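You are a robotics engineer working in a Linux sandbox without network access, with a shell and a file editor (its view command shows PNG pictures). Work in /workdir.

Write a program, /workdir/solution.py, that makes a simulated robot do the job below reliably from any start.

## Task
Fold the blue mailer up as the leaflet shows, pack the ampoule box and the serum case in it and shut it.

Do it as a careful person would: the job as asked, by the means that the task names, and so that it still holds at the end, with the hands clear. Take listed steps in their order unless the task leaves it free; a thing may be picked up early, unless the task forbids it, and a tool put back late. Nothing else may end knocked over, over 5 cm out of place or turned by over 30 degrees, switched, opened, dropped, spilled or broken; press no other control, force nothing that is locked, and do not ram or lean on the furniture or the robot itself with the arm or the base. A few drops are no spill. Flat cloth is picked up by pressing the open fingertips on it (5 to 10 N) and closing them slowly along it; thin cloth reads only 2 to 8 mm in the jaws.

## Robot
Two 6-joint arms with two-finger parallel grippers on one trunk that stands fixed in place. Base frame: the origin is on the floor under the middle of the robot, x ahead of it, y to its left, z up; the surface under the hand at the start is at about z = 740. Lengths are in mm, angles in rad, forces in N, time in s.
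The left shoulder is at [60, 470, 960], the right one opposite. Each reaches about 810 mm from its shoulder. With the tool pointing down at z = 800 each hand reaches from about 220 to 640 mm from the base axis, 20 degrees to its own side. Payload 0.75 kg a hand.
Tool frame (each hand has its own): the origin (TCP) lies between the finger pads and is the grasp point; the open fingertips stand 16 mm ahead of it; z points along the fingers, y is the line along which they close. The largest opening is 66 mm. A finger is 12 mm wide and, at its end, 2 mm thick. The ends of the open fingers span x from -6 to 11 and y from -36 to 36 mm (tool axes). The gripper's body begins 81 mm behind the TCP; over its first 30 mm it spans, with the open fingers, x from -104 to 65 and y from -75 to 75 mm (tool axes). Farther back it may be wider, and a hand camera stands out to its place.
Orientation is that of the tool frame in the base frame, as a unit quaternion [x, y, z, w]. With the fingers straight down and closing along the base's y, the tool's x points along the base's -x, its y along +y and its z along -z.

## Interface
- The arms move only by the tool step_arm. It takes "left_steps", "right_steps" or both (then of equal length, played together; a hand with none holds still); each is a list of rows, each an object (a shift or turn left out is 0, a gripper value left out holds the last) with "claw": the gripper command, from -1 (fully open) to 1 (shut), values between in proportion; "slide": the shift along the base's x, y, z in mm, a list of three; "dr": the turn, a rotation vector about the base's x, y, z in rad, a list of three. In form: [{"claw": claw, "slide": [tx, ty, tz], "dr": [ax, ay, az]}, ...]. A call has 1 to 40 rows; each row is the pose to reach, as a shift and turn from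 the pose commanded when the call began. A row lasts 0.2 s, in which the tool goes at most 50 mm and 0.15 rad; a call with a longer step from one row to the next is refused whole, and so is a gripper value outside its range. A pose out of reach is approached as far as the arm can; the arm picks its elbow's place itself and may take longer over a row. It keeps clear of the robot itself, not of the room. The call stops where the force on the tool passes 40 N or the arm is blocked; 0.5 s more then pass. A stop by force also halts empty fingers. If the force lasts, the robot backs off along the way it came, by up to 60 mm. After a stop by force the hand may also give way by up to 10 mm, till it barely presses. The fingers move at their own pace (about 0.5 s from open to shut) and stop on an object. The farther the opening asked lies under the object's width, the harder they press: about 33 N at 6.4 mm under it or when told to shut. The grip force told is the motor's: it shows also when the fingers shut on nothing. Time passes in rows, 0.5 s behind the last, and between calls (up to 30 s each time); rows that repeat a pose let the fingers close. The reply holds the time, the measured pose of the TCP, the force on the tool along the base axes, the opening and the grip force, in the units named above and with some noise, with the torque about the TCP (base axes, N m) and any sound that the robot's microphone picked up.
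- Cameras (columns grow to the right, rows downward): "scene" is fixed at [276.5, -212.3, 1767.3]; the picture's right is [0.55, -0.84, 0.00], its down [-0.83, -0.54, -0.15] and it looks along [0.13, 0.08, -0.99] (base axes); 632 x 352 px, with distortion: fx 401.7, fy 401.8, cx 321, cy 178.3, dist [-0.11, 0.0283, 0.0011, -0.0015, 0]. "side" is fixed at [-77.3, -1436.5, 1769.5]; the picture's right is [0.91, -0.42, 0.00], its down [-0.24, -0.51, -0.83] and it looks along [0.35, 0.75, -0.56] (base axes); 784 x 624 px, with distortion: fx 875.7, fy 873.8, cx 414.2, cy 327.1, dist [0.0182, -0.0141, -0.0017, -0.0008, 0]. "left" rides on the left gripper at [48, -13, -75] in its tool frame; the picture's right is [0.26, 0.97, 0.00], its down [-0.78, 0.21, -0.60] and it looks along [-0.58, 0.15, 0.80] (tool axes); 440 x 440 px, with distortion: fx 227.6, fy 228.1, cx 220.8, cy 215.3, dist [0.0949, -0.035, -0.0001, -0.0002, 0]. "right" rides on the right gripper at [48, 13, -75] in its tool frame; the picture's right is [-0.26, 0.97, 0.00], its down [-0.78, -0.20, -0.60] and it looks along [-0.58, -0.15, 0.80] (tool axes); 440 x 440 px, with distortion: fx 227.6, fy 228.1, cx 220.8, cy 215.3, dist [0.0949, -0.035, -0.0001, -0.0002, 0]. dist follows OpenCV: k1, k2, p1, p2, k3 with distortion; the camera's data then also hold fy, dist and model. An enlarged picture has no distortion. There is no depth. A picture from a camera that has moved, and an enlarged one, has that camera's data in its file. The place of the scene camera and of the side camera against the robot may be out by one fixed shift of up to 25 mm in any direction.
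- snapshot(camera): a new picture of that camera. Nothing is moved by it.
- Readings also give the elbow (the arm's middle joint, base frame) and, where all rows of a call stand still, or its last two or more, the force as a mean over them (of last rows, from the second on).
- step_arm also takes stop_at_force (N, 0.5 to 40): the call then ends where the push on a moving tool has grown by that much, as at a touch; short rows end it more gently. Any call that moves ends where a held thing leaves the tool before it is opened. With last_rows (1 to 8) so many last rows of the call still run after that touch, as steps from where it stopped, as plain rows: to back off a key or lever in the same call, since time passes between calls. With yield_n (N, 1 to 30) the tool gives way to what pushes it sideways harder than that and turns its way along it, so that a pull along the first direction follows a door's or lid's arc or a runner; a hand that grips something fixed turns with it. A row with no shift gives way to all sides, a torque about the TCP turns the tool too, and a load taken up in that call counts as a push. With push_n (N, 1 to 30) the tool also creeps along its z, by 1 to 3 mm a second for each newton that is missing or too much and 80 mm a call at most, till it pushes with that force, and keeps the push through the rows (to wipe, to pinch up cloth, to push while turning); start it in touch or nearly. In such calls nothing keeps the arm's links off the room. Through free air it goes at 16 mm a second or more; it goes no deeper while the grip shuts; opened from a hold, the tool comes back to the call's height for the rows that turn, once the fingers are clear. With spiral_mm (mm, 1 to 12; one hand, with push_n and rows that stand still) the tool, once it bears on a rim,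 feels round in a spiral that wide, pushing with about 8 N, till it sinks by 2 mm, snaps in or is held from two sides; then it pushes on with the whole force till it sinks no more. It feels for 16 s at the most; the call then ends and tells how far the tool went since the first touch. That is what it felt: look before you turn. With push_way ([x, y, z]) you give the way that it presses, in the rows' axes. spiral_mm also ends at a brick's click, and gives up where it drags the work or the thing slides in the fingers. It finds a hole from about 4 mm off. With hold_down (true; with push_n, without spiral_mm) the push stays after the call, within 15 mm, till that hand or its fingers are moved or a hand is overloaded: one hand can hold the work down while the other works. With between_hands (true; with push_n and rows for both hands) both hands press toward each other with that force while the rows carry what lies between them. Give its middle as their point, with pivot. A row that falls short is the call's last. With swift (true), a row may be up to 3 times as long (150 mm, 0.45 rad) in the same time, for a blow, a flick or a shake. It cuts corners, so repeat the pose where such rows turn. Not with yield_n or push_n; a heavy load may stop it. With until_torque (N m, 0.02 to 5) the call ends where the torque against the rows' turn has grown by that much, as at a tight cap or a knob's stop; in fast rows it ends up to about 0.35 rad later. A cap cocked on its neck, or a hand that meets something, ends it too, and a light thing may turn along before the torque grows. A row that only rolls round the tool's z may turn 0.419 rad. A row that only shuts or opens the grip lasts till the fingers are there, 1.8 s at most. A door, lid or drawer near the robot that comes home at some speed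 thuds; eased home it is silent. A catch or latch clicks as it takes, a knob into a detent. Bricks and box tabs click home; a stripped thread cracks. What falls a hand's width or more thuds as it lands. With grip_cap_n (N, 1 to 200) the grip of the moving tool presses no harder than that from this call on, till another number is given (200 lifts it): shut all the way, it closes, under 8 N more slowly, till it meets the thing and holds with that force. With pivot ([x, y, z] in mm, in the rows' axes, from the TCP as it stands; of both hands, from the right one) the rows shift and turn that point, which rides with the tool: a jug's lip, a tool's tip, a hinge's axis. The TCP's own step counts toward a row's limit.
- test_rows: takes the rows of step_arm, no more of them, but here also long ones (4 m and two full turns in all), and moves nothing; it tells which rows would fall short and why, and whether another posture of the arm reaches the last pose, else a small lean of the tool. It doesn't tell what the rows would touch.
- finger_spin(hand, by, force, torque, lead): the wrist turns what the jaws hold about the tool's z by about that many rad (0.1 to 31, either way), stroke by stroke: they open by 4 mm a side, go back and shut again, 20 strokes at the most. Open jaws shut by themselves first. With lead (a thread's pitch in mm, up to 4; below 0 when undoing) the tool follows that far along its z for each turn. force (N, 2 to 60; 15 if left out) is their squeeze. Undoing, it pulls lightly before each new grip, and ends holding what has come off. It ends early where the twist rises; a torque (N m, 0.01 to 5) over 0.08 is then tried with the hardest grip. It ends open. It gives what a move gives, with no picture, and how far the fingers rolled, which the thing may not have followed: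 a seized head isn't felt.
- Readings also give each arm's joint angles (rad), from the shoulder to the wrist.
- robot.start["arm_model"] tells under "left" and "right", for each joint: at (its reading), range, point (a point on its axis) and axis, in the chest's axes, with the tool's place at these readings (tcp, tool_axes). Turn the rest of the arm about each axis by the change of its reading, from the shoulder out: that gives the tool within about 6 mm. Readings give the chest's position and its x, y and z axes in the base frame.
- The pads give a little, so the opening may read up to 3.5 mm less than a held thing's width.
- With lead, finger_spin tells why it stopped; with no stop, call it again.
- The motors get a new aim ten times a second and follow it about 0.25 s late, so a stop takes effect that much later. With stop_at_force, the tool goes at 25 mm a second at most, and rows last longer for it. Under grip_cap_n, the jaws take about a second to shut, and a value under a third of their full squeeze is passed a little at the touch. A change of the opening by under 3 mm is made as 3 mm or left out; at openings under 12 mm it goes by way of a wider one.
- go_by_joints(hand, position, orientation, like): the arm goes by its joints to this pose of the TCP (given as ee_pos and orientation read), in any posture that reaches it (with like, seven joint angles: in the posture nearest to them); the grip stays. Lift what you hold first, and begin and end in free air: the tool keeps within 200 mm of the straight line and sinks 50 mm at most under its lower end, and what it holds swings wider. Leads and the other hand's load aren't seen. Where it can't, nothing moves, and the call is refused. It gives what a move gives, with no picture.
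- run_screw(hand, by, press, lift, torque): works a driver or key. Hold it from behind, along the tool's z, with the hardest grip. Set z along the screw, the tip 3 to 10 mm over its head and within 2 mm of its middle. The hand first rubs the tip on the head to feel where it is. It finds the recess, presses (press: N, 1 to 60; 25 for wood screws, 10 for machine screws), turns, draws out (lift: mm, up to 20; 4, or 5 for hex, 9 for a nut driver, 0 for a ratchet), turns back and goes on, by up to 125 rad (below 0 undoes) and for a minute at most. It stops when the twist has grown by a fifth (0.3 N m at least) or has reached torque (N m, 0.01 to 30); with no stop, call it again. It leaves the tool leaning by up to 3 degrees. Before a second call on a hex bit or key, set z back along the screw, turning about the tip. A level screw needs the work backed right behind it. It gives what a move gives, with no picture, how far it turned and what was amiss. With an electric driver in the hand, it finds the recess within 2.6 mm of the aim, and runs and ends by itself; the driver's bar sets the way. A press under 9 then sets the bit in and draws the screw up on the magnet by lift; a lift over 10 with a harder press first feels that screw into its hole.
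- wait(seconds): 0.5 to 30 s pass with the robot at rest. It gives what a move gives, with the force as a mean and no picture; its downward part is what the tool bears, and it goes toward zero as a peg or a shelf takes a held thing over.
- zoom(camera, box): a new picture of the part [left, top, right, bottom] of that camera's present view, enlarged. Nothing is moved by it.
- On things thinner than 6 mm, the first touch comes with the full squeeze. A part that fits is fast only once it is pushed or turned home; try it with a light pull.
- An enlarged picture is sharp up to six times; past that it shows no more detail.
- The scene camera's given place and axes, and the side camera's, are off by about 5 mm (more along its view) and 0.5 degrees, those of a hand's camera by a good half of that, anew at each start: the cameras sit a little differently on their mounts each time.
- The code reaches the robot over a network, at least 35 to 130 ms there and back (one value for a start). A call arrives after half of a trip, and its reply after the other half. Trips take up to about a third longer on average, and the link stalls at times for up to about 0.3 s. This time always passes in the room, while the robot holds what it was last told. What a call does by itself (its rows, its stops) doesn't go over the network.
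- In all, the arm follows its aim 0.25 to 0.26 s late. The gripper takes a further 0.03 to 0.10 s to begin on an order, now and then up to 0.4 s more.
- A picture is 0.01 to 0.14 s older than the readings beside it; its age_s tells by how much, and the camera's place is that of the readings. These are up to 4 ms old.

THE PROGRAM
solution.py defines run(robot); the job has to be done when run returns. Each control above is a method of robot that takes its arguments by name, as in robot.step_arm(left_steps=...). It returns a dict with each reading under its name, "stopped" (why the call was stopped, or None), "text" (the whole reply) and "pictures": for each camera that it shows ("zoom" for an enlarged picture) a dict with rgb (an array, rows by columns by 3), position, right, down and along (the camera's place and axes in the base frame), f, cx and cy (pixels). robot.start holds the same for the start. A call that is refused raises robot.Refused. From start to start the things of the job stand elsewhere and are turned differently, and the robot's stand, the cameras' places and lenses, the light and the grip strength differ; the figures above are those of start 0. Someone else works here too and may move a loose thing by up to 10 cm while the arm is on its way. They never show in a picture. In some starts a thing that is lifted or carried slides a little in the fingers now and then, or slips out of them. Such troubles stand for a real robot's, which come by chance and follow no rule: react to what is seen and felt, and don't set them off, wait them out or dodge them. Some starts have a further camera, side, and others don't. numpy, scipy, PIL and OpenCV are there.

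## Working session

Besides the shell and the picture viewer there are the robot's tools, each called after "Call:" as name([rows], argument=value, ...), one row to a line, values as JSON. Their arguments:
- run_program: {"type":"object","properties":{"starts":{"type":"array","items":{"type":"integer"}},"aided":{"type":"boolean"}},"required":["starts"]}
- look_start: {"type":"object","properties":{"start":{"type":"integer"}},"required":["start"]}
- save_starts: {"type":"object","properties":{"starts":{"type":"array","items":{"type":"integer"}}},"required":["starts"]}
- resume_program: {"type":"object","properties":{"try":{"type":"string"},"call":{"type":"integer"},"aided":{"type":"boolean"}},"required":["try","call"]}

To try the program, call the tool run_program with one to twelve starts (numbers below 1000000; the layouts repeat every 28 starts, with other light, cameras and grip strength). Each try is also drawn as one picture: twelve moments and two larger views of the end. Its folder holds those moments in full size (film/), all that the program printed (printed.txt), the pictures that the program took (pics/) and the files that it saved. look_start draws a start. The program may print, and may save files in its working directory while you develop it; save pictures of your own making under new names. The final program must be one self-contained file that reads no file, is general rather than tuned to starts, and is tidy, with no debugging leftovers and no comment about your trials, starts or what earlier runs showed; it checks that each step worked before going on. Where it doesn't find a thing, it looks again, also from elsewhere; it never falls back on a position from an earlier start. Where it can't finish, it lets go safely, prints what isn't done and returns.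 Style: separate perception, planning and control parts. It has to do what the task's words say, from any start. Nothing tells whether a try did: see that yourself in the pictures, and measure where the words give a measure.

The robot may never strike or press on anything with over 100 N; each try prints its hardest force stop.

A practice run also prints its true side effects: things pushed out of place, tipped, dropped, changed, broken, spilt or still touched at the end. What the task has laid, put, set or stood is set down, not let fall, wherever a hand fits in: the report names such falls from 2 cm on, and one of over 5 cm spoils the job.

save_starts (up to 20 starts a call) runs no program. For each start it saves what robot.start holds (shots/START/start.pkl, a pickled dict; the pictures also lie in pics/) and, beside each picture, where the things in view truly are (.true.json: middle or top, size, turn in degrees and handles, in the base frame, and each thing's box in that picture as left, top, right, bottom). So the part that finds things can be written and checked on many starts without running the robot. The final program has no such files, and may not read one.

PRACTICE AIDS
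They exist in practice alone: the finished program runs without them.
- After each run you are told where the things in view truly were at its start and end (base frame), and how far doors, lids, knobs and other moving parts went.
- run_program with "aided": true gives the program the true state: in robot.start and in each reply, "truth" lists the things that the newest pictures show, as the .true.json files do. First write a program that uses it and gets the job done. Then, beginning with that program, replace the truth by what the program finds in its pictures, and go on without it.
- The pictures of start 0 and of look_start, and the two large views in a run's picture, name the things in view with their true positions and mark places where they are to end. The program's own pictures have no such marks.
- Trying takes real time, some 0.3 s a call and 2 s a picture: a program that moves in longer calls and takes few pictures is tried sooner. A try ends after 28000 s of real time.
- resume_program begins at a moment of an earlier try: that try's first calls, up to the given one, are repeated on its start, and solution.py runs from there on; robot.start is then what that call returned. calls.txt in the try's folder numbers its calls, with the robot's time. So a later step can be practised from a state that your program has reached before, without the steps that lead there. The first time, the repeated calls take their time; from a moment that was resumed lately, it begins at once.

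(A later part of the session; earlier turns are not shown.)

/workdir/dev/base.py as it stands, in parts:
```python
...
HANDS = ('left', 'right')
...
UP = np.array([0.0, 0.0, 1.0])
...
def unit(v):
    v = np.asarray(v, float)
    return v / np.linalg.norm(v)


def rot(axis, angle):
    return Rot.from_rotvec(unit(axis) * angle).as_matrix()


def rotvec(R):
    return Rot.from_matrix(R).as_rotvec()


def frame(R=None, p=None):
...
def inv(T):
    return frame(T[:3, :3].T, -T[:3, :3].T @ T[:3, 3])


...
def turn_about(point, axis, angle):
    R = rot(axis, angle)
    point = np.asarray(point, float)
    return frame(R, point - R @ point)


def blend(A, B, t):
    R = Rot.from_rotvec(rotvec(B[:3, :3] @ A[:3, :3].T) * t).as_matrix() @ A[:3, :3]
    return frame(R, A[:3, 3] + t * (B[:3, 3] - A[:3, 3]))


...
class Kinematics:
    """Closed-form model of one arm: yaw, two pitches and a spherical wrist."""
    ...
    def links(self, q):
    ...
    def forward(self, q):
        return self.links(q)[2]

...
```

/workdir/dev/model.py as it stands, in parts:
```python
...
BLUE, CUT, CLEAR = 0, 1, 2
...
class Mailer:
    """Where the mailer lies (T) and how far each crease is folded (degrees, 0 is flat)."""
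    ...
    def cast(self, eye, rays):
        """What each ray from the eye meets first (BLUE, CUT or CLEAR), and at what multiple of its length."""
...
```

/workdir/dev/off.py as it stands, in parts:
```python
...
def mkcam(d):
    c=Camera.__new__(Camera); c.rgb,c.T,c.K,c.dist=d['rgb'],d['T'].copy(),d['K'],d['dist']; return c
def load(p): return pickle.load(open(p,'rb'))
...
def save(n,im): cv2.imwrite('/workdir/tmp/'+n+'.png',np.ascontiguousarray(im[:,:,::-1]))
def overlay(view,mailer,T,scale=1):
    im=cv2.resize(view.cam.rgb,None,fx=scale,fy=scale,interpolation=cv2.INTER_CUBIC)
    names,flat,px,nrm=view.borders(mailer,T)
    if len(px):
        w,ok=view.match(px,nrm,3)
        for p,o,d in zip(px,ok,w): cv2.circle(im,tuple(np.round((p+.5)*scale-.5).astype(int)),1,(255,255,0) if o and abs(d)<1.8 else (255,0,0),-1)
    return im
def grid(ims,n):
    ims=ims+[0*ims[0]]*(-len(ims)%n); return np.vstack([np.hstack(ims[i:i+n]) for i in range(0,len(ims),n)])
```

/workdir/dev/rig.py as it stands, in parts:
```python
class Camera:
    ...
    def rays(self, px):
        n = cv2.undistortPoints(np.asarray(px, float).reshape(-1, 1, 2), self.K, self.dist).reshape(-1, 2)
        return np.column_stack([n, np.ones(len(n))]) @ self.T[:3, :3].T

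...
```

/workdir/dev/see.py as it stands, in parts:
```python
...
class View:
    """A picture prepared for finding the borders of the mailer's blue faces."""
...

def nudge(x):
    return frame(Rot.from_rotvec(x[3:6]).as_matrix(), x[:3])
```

View /workdir/tmp/a.png

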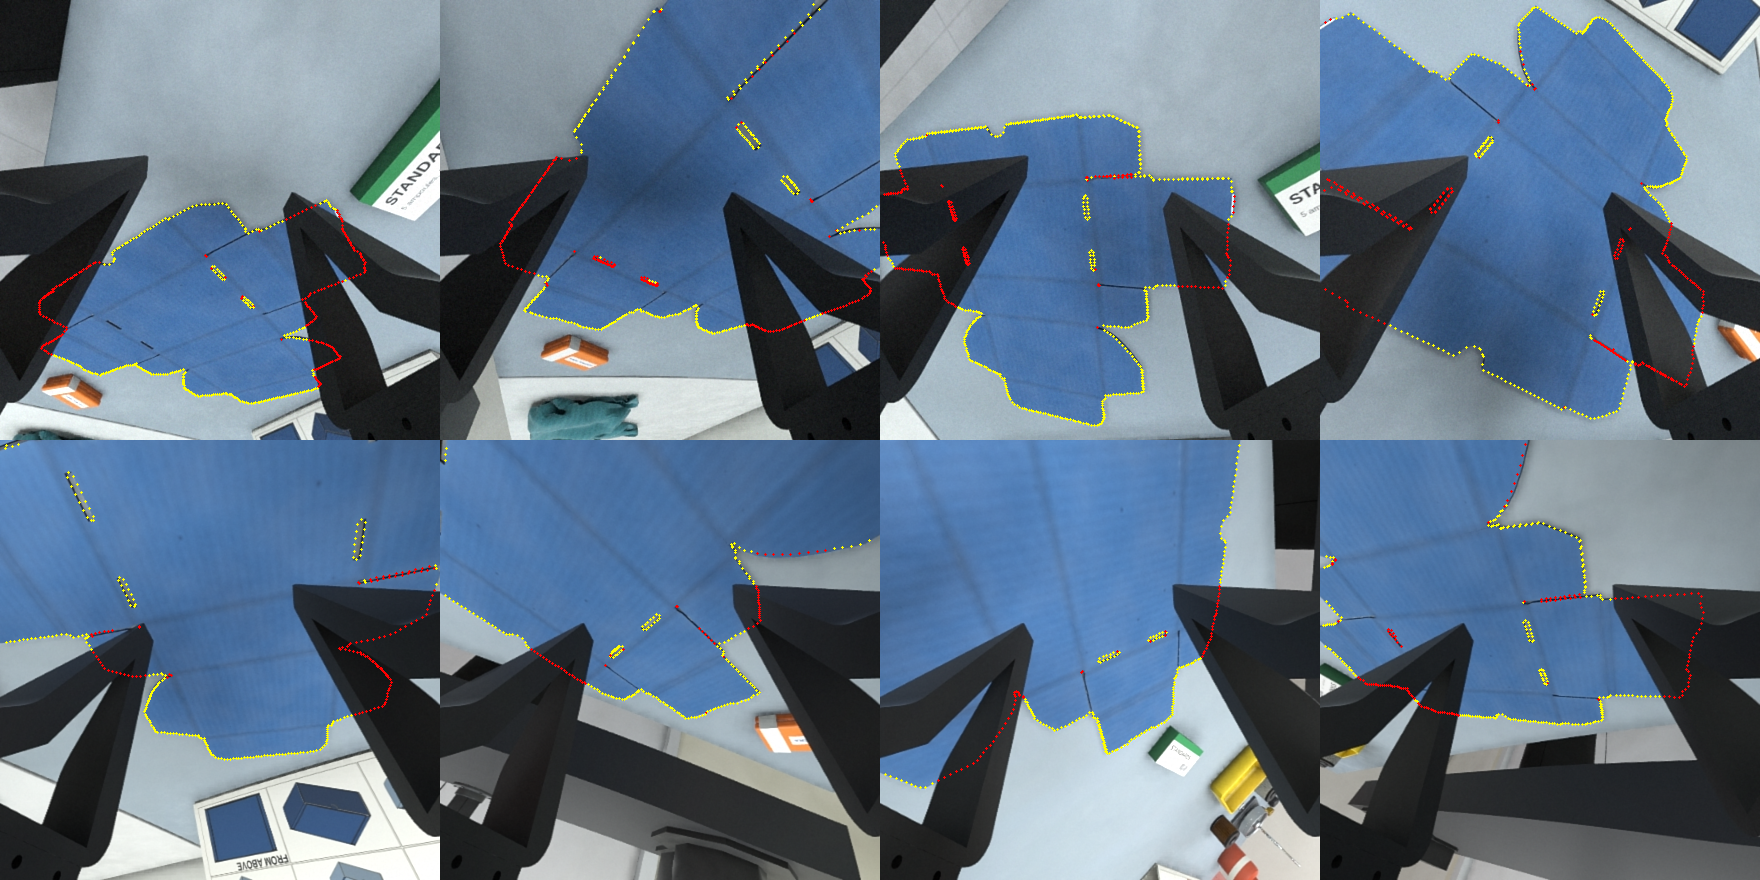

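```bash
cd /workdir; cat > dev/t3.py <<'E'
exec(open('/workdir/dev/off.py').read())
def gravity(k,q):
    e,w,T=k.links(q); a=q*k.sign
    R1=rot(UP,a[0]); R3=R1@rot([0,1,0],a[1]+a[2]-math.pi/2); R4=R3@rot([1,0,0],a[3])
    ax=[UP,R1[:,1],R1[:,1],R3[:,0],R4[:,1],T[:3,2]]; pt=[k.shoulder,k.shoulder,e,w,w,w]
    ms=[(0.8,k.shoulder+0.7*(e-k.shoulder),1),(0.75,e+.55*(w-e),2),(0.9,w+T[:3,2]*80-T[:3,0]*10,5)]
    return np.array([sum(np.cross(p-pt[j],[0,0,-9.81*m])@ax[j]/1000 for m,p,l in ms if l>=j) for j in range(6)])*k.sign
def fit(out,use,verbose=False):
    sd=dict(M=[1,1,.01],off=[.05]*6,mount=[3,3,3,.006,.006,.006],grav=[.003]*3+[.01]*3,back=[.005]*6,base=[3,3,3,.005,.005,.005],scale=[.01]*6,len=[2,2,2])
    keys=[('M',None)]+[(u,h) for h in HANDS for u in use]
    S=np.concatenate([sd[k] for k,_ in keys])
    for p in out: p['g']=gravity(Kinematics(p['h']),p['q'])
    def res(z,raw=False):
        x=z*S; P={}; i=0
        for k in keys: n=len(sd[k[0]]); P[k]=x[i:i+n]; i+=n
        r=[];R=[]
        dM=turn_about([340,-100,0],UP,P['M',None][2]); dM[:2,3]+=P['M',None][:2]
        for p in out:
            h=p['h']; k=Kinematics(h); g=lambda u,n=6:P.get((u,h),np.zeros(n))
            F0=k.forward(p['q'])
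            k.upper+=g('len',3)[0];k.fore+=g('len',3)[1];k.tool+=g('len',3)[2]
            q=p['q']+g('off')+g('grav')*p['g']+g('back')*np.clip((p['q']-p['q0'])/.02,-1,1)+g('scale')*p['q']
            B=frame(None,k.shoulder)@nudge(g('base'))@frame(None,-k.shoulder)
            T=B@k.forward(q)@inv(F0)@p['pose']@p['rel']@nudge(g('mount'))@inv(p['rel'])
            D=inv(dM@p['true'])@T; e=np.r_[D[:3,3],rotvec(D[:3,:3])]
            C=p['C']+np.diag([.3,.3,.3,.002,.002,.002])**2
            r.append(np.linalg.solve(np.linalg.cholesky(C),e)); R.append(e)
        if raw: return np.array(r),np.array(R),P
        return np.r_[np.concatenate(r),z]
    s=least_squares(res,np.zeros(len(S)),loss='soft_l1',f_scale=2)
    r,R,P=res(s.x,True)
    print(use,'chi',np.sqrt(np.mean(r**2)).round(2),'mm',np.sqrt(np.mean(R[:,:3]**2,0)).round(2).tolist(),'deg',np.degrees(np.sqrt(np.mean(R[:,3:]**2,0))).round(2).tolist())
    if verbose:
        for k,v in P.items(): print('   ',k,np.where(np.array(sd[k[0]])<.1,v*1000,v))
for s in (0,3,9):
    out=[p for p in load(f'tmp/fit15_{s}.pkl') if p['c'][1]>.6*p['c'][0] and p['c'][1]>100]; print(s,len(out))
    fit(out,['off']); fit(out,['off','mount'],True); fit(out,['off','mount','grav'],True); fit(out,['off','mount','grav','back']); 
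E
time python3 dev/t3.py
```

```text
0 43
['off'] chi 2.87 mm [1.92, 1.59, 0.78] deg [0.33, 0.32, 0.17]
['off', 'mount'] chi 0.82 mm [0.4, 0.48, 0.57] deg [0.13, 0.11, 0.08]
    ('M', None) [-5.8 -0.6  9.3]
    ('off', 'left') [  6.1  -2.    3.4 -14.3  19.2 -44.3]
    ('mount', 'left') [ 1.  -1.7 -5.9  6.   0.1  0.6]
    ('off', 'right') [ 5.7 -3.9  5.2 -4.9 16.6 61.7]
    ('mount', 'right') [ 0.4  1.2 -2.8 -2.5  3.6  4.4]
['off', 'mount', 'grav'] chi 0.78 mm [0.39, 0.46, 0.53] deg [0.13, 0.12, 0.08]
    ('M', None) [-5.3 -0.3  9.9]
    ('off', 'left') [  5.3  -6.4  11.4 -14.5  19.7 -44.4]
    ('mount', 'left') [ 1.  -1.7 -6.   5.8 -0.   0.6]
    ('grav', 'left') [-0.   0.5 -2.3 -0.4 -0.1  6.1]
    ('off', 'right') [ 5.4 -0.9 10.  -4.8 18.1 60.9]
    ('mount', 'right') [ 0.4  1.3 -2.9 -2.5  3.5  4.5]
    ('grav', 'right') [-0.  -0.  -2.6 -2.2 -0.9 -0.8]
['off', 'mount', 'grav', 'back'] chi 0.73 mm [0.37, 0.43, 0.51] deg [0.13, 0.12, 0.08]
3 22
['off'] chi 1.83 mm [1.36, 0.72, 0.59] deg [0.28, 0.27, 0.14]
['off', 'mount'] chi 1.05 mm [0.58, 0.44, 0.42] deg [0.2, 0.16, 0.11]
    ('M', None) [-1.  -1.7  3.2]
    ('off', 'left') [-0.  0. -0. -0.  0. -0.]
    ('mount', 'left') [-0. -0.  0.  0. -0. -0.]
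    ('off', 'right') [ 22.1   3.2   1.6 -55.6 -13.1   6.3]
    ('mount', 'right') [-0.9 -1.1 -0.7 -2.5 -2.  -1.1]
['off', 'mount', 'grav'] chi 0.98 mm [0.5, 0.46, 0.44] deg [0.21, 0.16, 0.11]
    ('M', None) [-0.8 -1.4  3.2]
    ('off', 'left') [ 0.  0. -0. -0.  0.  0.]
    ('mount', 'left') [-0.  0.  0. -0. -0.  0.]
    ('grav', 'left') [ 0.  0.  0. -0. -0. -0.]
    ('off', 'right') [ 22.1   7.2   3.2 -55.3 -12.3   6.2]
    ('mount', 'right') [-0.8 -0.9 -0.9 -2.6 -2.4 -1.5]
    ('grav', 'right') [-0.  -0.2 -1.4  0.1 -5.5 -2.4]
['off', 'mount', 'grav', 'back'] chi 0.95 mm [0.46, 0.5, 0.41] deg [0.2, 0.16, 0.11]
9 44
['off'] chi 2.03 mm [1.3, 1.51, 0.88] deg [0.25, 0.18, 0.13]
['off', 'mount'] chi 0.86 mm [0.51, 0.48, 0.56] deg [0.12, 0.14, 0.08]
    ('M', None) [-1.6 -1.4 -1.7]
    ('off', 'left') [ 14.1   2.   -0.2 -24.5 -13.   58.6]
    ('mount', 'left') [-1.6 -0.1 -4.4 -0.9 -1.2 -1.3]
    ('off', 'right') [ -0.9   2.8  -0.8 -16.4  13.4   2.5]
    ('mount', 'right') [-1.1  0.5 -1.1  0.2  2.2  1.3]
['off', 'mount', 'grav'] chi 0.75 mm [0.5, 0.39, 0.44] deg [0.12, 0.14, 0.08]
    ('M', None) [-1.5 -1.1 -1.7]
    ('off', 'left') [ 13.8  -4.3  10.9 -24.6 -12.3  58.4]
    ('mount', 'left') [-1.5 -0.1 -4.4 -1.2 -1.4 -1.3]
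    ('grav', 'left') [ 0.   0.7 -3.3  1.5 -4.4  2.5]
    ('off', 'right') [ -0.9   0.7   7.3 -16.3  15.1   2.5]
    ('mount', 'right') [-1.   0.5 -1.1 -0.   2.   1.2]
    ('grav', 'right') [ 0.   0.4 -3.1 -4.3  3.9 -2.6]
['off', 'mount', 'grav', 'back'] chi 0.72 mm [0.49, 0.38, 0.45] deg [0.12, 0.14, 0.08]
real	0m41.466s
user	0m47.421s
sys	0m0.080s
```

```bash
cd /workdir; cat > /tmp/x.py <<'E'
exec(open('/workdir/dev/off.py').read())
d=load(f'runs/015_start3/log.pkl'); m=Mailer(d['M'])
o=load('tmp/fit15_3.pkl'); print([(p['h'][0],*p['c'].astype(int)) for p in o])
ims=[overlay(View(mkcam(p['cam'])),m,p['pose']@p['rel']) for p in o[:22:6]]
for p in o[:22:6]:
    v=View(mkcam(p['cam'])); ims.append(np.dstack([np.clip(v.blue*500,0,255).astype(np.uint8)]*3))
save('a',grid(ims,4))
E
python3 /tmp/x.py; cat runs/015_start3/log.txt
```

```text
[('l', np.int64(428), np.int64(105)), ('l', np.int64(447), np.int64(93)), ('l', np.int64(417), np.int64(85)), ('l', np.int64(314), np.int64(49)), ('l', np.int64(416), np.int64(74)), ('l', np.int64(475), np.int64(117)), ('l', np.int64(359), np.int64(65)), ('l', np.int64(424), np.int64(119)), ('l', np.int64(408), np.int64(93)), ('l', np.int64(384), np.int64(80)), ('l', np.int64(393), np.int64(118)), ('l', np.int64(377), np.int64(89)), ('l', np.int64(393), np.int64(88)), ('l', np.int64(452), np.int64(90)), ('l', np.int64(381), np.int64(76)), ('l', np.int64(442), np.int64(84)), ('l', np.int64(413), np.int64(58)), ('l', np.int64(401), np.int64(102)), ('l', np.int64(322), np.int64(65)), ('l', np.int64(285), np.int64(56)), ('l', np.int64(185), np.int64(22)), ('l', np.int64(220), np.int64(32)), ('r', np.int64(279), np.int64(265)), ('r', np.int64(169), np.int64(163)), ('r', np.int64(316), np.int64(227)), ('r', np.int64(410), np.int64(360)), ('r',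 np.int64(341), np.int64(306)), ('r', np.int64(354), np.int64(311)), ('r', np.int64(238), np.int64(223)), ('r', np.int64(253), np.int64(228)), ('r', np.int64(357), np.int64(314)), ('r', np.int64(186), np.int64(180)), ('r', np.int64(229), np.int64(201)), ('r', np.int64(371), np.int64(321)), ('r', np.int64(335), np.int64(291)), ('r', np.int64(231), np.int64(218)), ('r', np.int64(185), np.int64(174)), ('r', np.int64(265), np.int64(232)), ('r', np.int64(300), np.int64(274)), ('r', np.int64(403), np.int64(357)), ('r', np.int64(445), np.int64(385)), ('r', np.int64(353), np.int64(340)), ('r', np.int64(372), np.int64(341)), ('r', np.int64(356), np.int64(301))]
[] t=0 ([347.0, -172.0, 741.0], -93.0, 0) 
[] t=89 ([347.0, -172.0, 741.0], -93.0, 0) 
```

View /workdir/tmp/a.png

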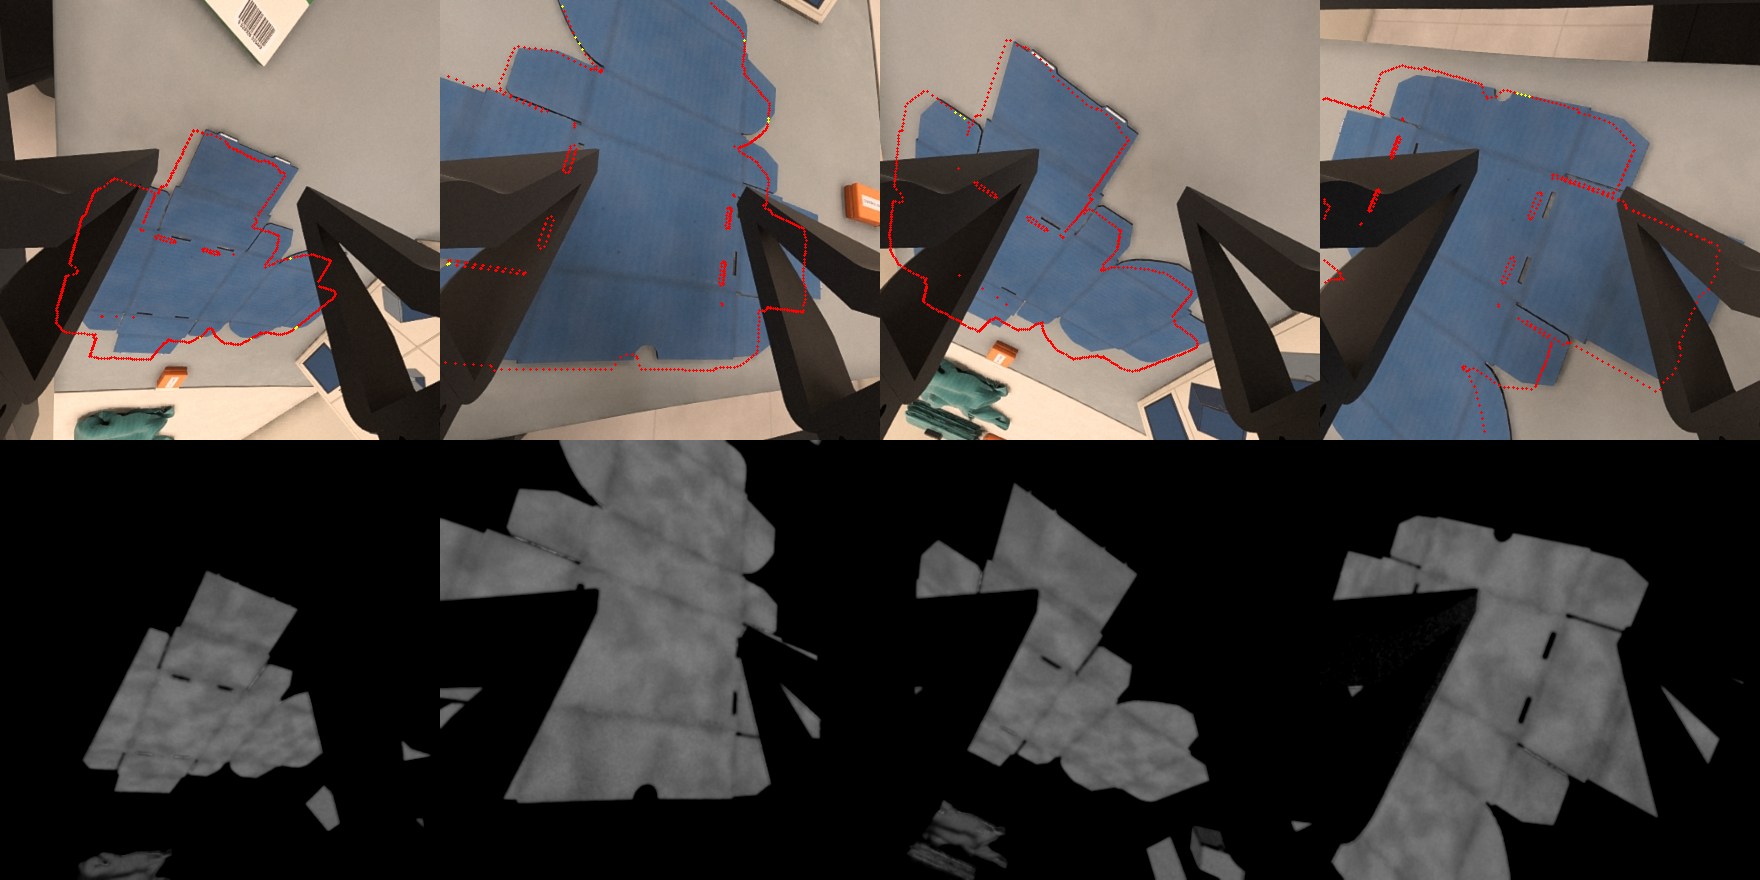

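```bash
cd /workdir
python3 - <<'E'
import re
s=open('/workdir/dev/base.py').read()
s=s.replace("    return Rot.from_rotvec(unit(axis) * angle).as_matrix()\n","    return spin(unit(axis) * angle)\n")
s=s.replace("def rot(axis, angle):","def spin(vector):\n    return cv2.Rodrigues(np.array(vector, float))[0]\n\n\ndef rot(axis, angle):")
s=s.replace("R = Rot.from_rotvec(rotvec(B[:3, :3] @ A[:3, :3].T) * t).as_matrix() @ A[:3, :3]","R = spin(rotvec(B[:3, :3] @ A[:3, :3].T) * t) @ A[:3, :3]")
s=s.replace("def blend(A, B, t):","def nudge(x):\n    return frame(spin(x[3:6]), x[:3])\n\n\ndef blend(A, B, t):")
open('/workdir/dev/base.py','w').write(s)
E
cat > /tmp/x.py <<'E'
exec(open('/workdir/dev/off.py').read())
for s in (0,3,9):
    d=load(f'runs/015_start{s}/log.pkl'); m=Mailer(d['M'])
    for p in [dict(cam=d['scene'],h='scene')]+d['pics'][:20:9]+d['pics'][26:46:9]:
        c=mkcam(p['cam']); H,W=c.rgb.shape[:2]
        g=np.mgrid[4:W:8,4:H:8].reshape(2,-1).T; k,_=m.cast(c.T[:3,3],c.rays(g))
        rgb=cv2.GaussianBlur(c.rgb.astype(np.float32),(0,0),1)[g[:,1],g[:,0]]; u=np.log((rgb[:,2]+8)/(rgb[:,0]+8))
        b=(k==BLUE)&(rgb.max(1)>70); t=(k==CLEAR)&(rgb.max(1)>70); f=rgb.max(1)<60
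        print(s,p['h'],c.rgb.shape,'blank',np.median(rgb[b],0),np.round(np.percentile(u[b],[25,50,90]),2).tolist(),'table',np.median(rgb[t],0),np.median(u[t]).round(2),'dark',np.median(rgb[f],0) if f.any() else '',np.round(np.percentile(u[f],[10,50,90]),2).tolist() if f.any() else '')
E
python3 /tmp/x.py
```

```text
0 scene (351, 632, 3) blank [ 66.3  99.9 144.8] [0.69, 0.72, 0.77] table [144.8 156.4 164.7] 0.12 dark [47.  48.5 49.9] [0.01, 0.05, 0.09]
0 left (440, 440, 3) blank [ 76.9 117.4 169.3] [0.69, 0.73, 0.78] table [160.  175.2 185.5] 0.15 dark [28.5 30.3 31. ] [-0.01, 0.07, 0.17]
0 left (440, 440, 3) blank [ 70.9 107.5 154.8] [0.68, 0.72, 0.77] table [154.7 170.1 180.2] 0.15 dark [27.6 30.1 31. ] [0.03, 0.08, 0.21]
0 left (440, 440, 3) blank [ 78.3 119.5 172.3] [0.69, 0.72, 0.78] table [152.2 167.6 180. ] 0.15 dark [35.7 37.6 40.8] [0.01, 0.14, 0.2]
0 right (440, 440, 3) blank [ 75.1 113.3 160.6] [0.67, 0.7, 0.75] table [168.4 180.9 187.3] 0.12 dark [29.2 30.5 31.4] [-0.02, 0.08, 0.17]
0 right (440, 440, 3) blank [ 77.4 116.5 164.4] [0.67, 0.7, 0.75] table [156.  166.9 171.5] 0.12 dark [38.7 39.7 40.1] [0.0, 0.07, 0.27]
0 right (440, 440, 3) blank [ 70.8 107.6 153.3] [0.67, 0.71, 0.76] table [154.9 164.2 162.8] 0.12 dark [33.8 36.6 38.7] [-0.0, 0.07, 0.25]
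3 scene (351, 632, 3) blank [ 70.4 102.1 138.5] [0.6, 0.63, 0.67] table [153.  161.4 158. ] 0.03 dark [46.  45.9 43.3] [-0.09, -0.05, -0.01]
3 left (440, 440, 3) blank [ 82.5 103.7 129.3] [0.37, 0.4, 0.45] table [175.1 160.6 146.4] -0.17 dark [32.4 26.7 22. ] [-0.38, -0.29, -0.2]
3 left (440, 440, 3) blank [ 77.5  97.  120. ] [0.35, 0.39, 0.45] table [171.5 158.3 144.9] -0.16 dark [41.2 35.3 30.3] [-0.33, -0.25, -0.18]
3 left (440, 440, 3) blank [ 79.2  99.6 124.2] [0.37, 0.4, 0.46] table [166.5 151.7 137.5] -0.17 dark [39.7 34.2 29.9] [-0.32, -0.28, -0.01]
3 right (440, 440, 3) blank [ 72.9 101.1 135.1] [0.55, 0.58, 0.63] table [157.  159.6 155.8] -0.01 dark [34.7 34.1 32.9] [-0.15, -0.02, 0.03]
3 right (440, 440, 3) blank [ 86.7 120.5 159.1] [0.55, 0.58, 0.62] table [183.1 188.2 184.9] 0.01 dark [43.4 42.3 40. ] [-0.14, -0.08, -0.01]
3 right (440, 440, 3) blank [ 84.9 117.9 154.2] [0.52, 0.56, 0.62] table [184.8 186.3 178.5] -0.04 dark [36.8 36.3 35.9] [-0.16, -0.07, 0.03]
9 scene (351, 632, 3) blank [ 79.7 118.2 162.2] [0.63, 0.66, 0.7] table [151.3 162.3 162.1] 0.02 dark [49.7 50.4 48.5] [-0.06, -0.03, 0.01]
9 left (440, 440, 3) blank [ 71.7 106.2 146.2] [0.62, 0.65, 0.7] table [156.9 167.6 168. ] 0.07 dark [28.9 29.1 28.6] [-0.1, 0.01, 0.11]
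9 left (440, 440, 3) blank [ 76.5 114.2 157. ] [0.63, 0.66, 0.71] table [160.3 171.9 171.2] 0.06 dark [35.6 36.7 36.3] [-0.06, 0.02, 0.14]
9 left (440, 440, 3) blank [ 75.5 111.  150. ] [0.61, 0.64, 0.69] table [153.1 162.8 163.9] 0.07 dark [29.9 31.6 32.6] [-0.11, 0.03, 0.14]
9 right (440, 440, 3) blank [ 64.2  96.8 134.4] [0.65, 0.67, 0.72] table [137.6 148.9 149.1] 0.08 dark [23.1 23.9 23.8] [-0.06, 0.01, 0.13]
9 right (440, 440, 3) blank [ 68.2 102.7 141.3] [0.64, 0.67, 0.72] table [144.9 157.  157.2] 0.08 dark [34.8 36.1 35.5] [-0.05, 0.03, 0.24]
9 right (440, 440, 3) blank [ 71.5 107.4 146.7] [0.63, 0.66, 0.71] table [145.6 157.3 157.8] 0.08 dark [32.5 34.6 34.8] [-0.07, 0.02, 0.13]
```

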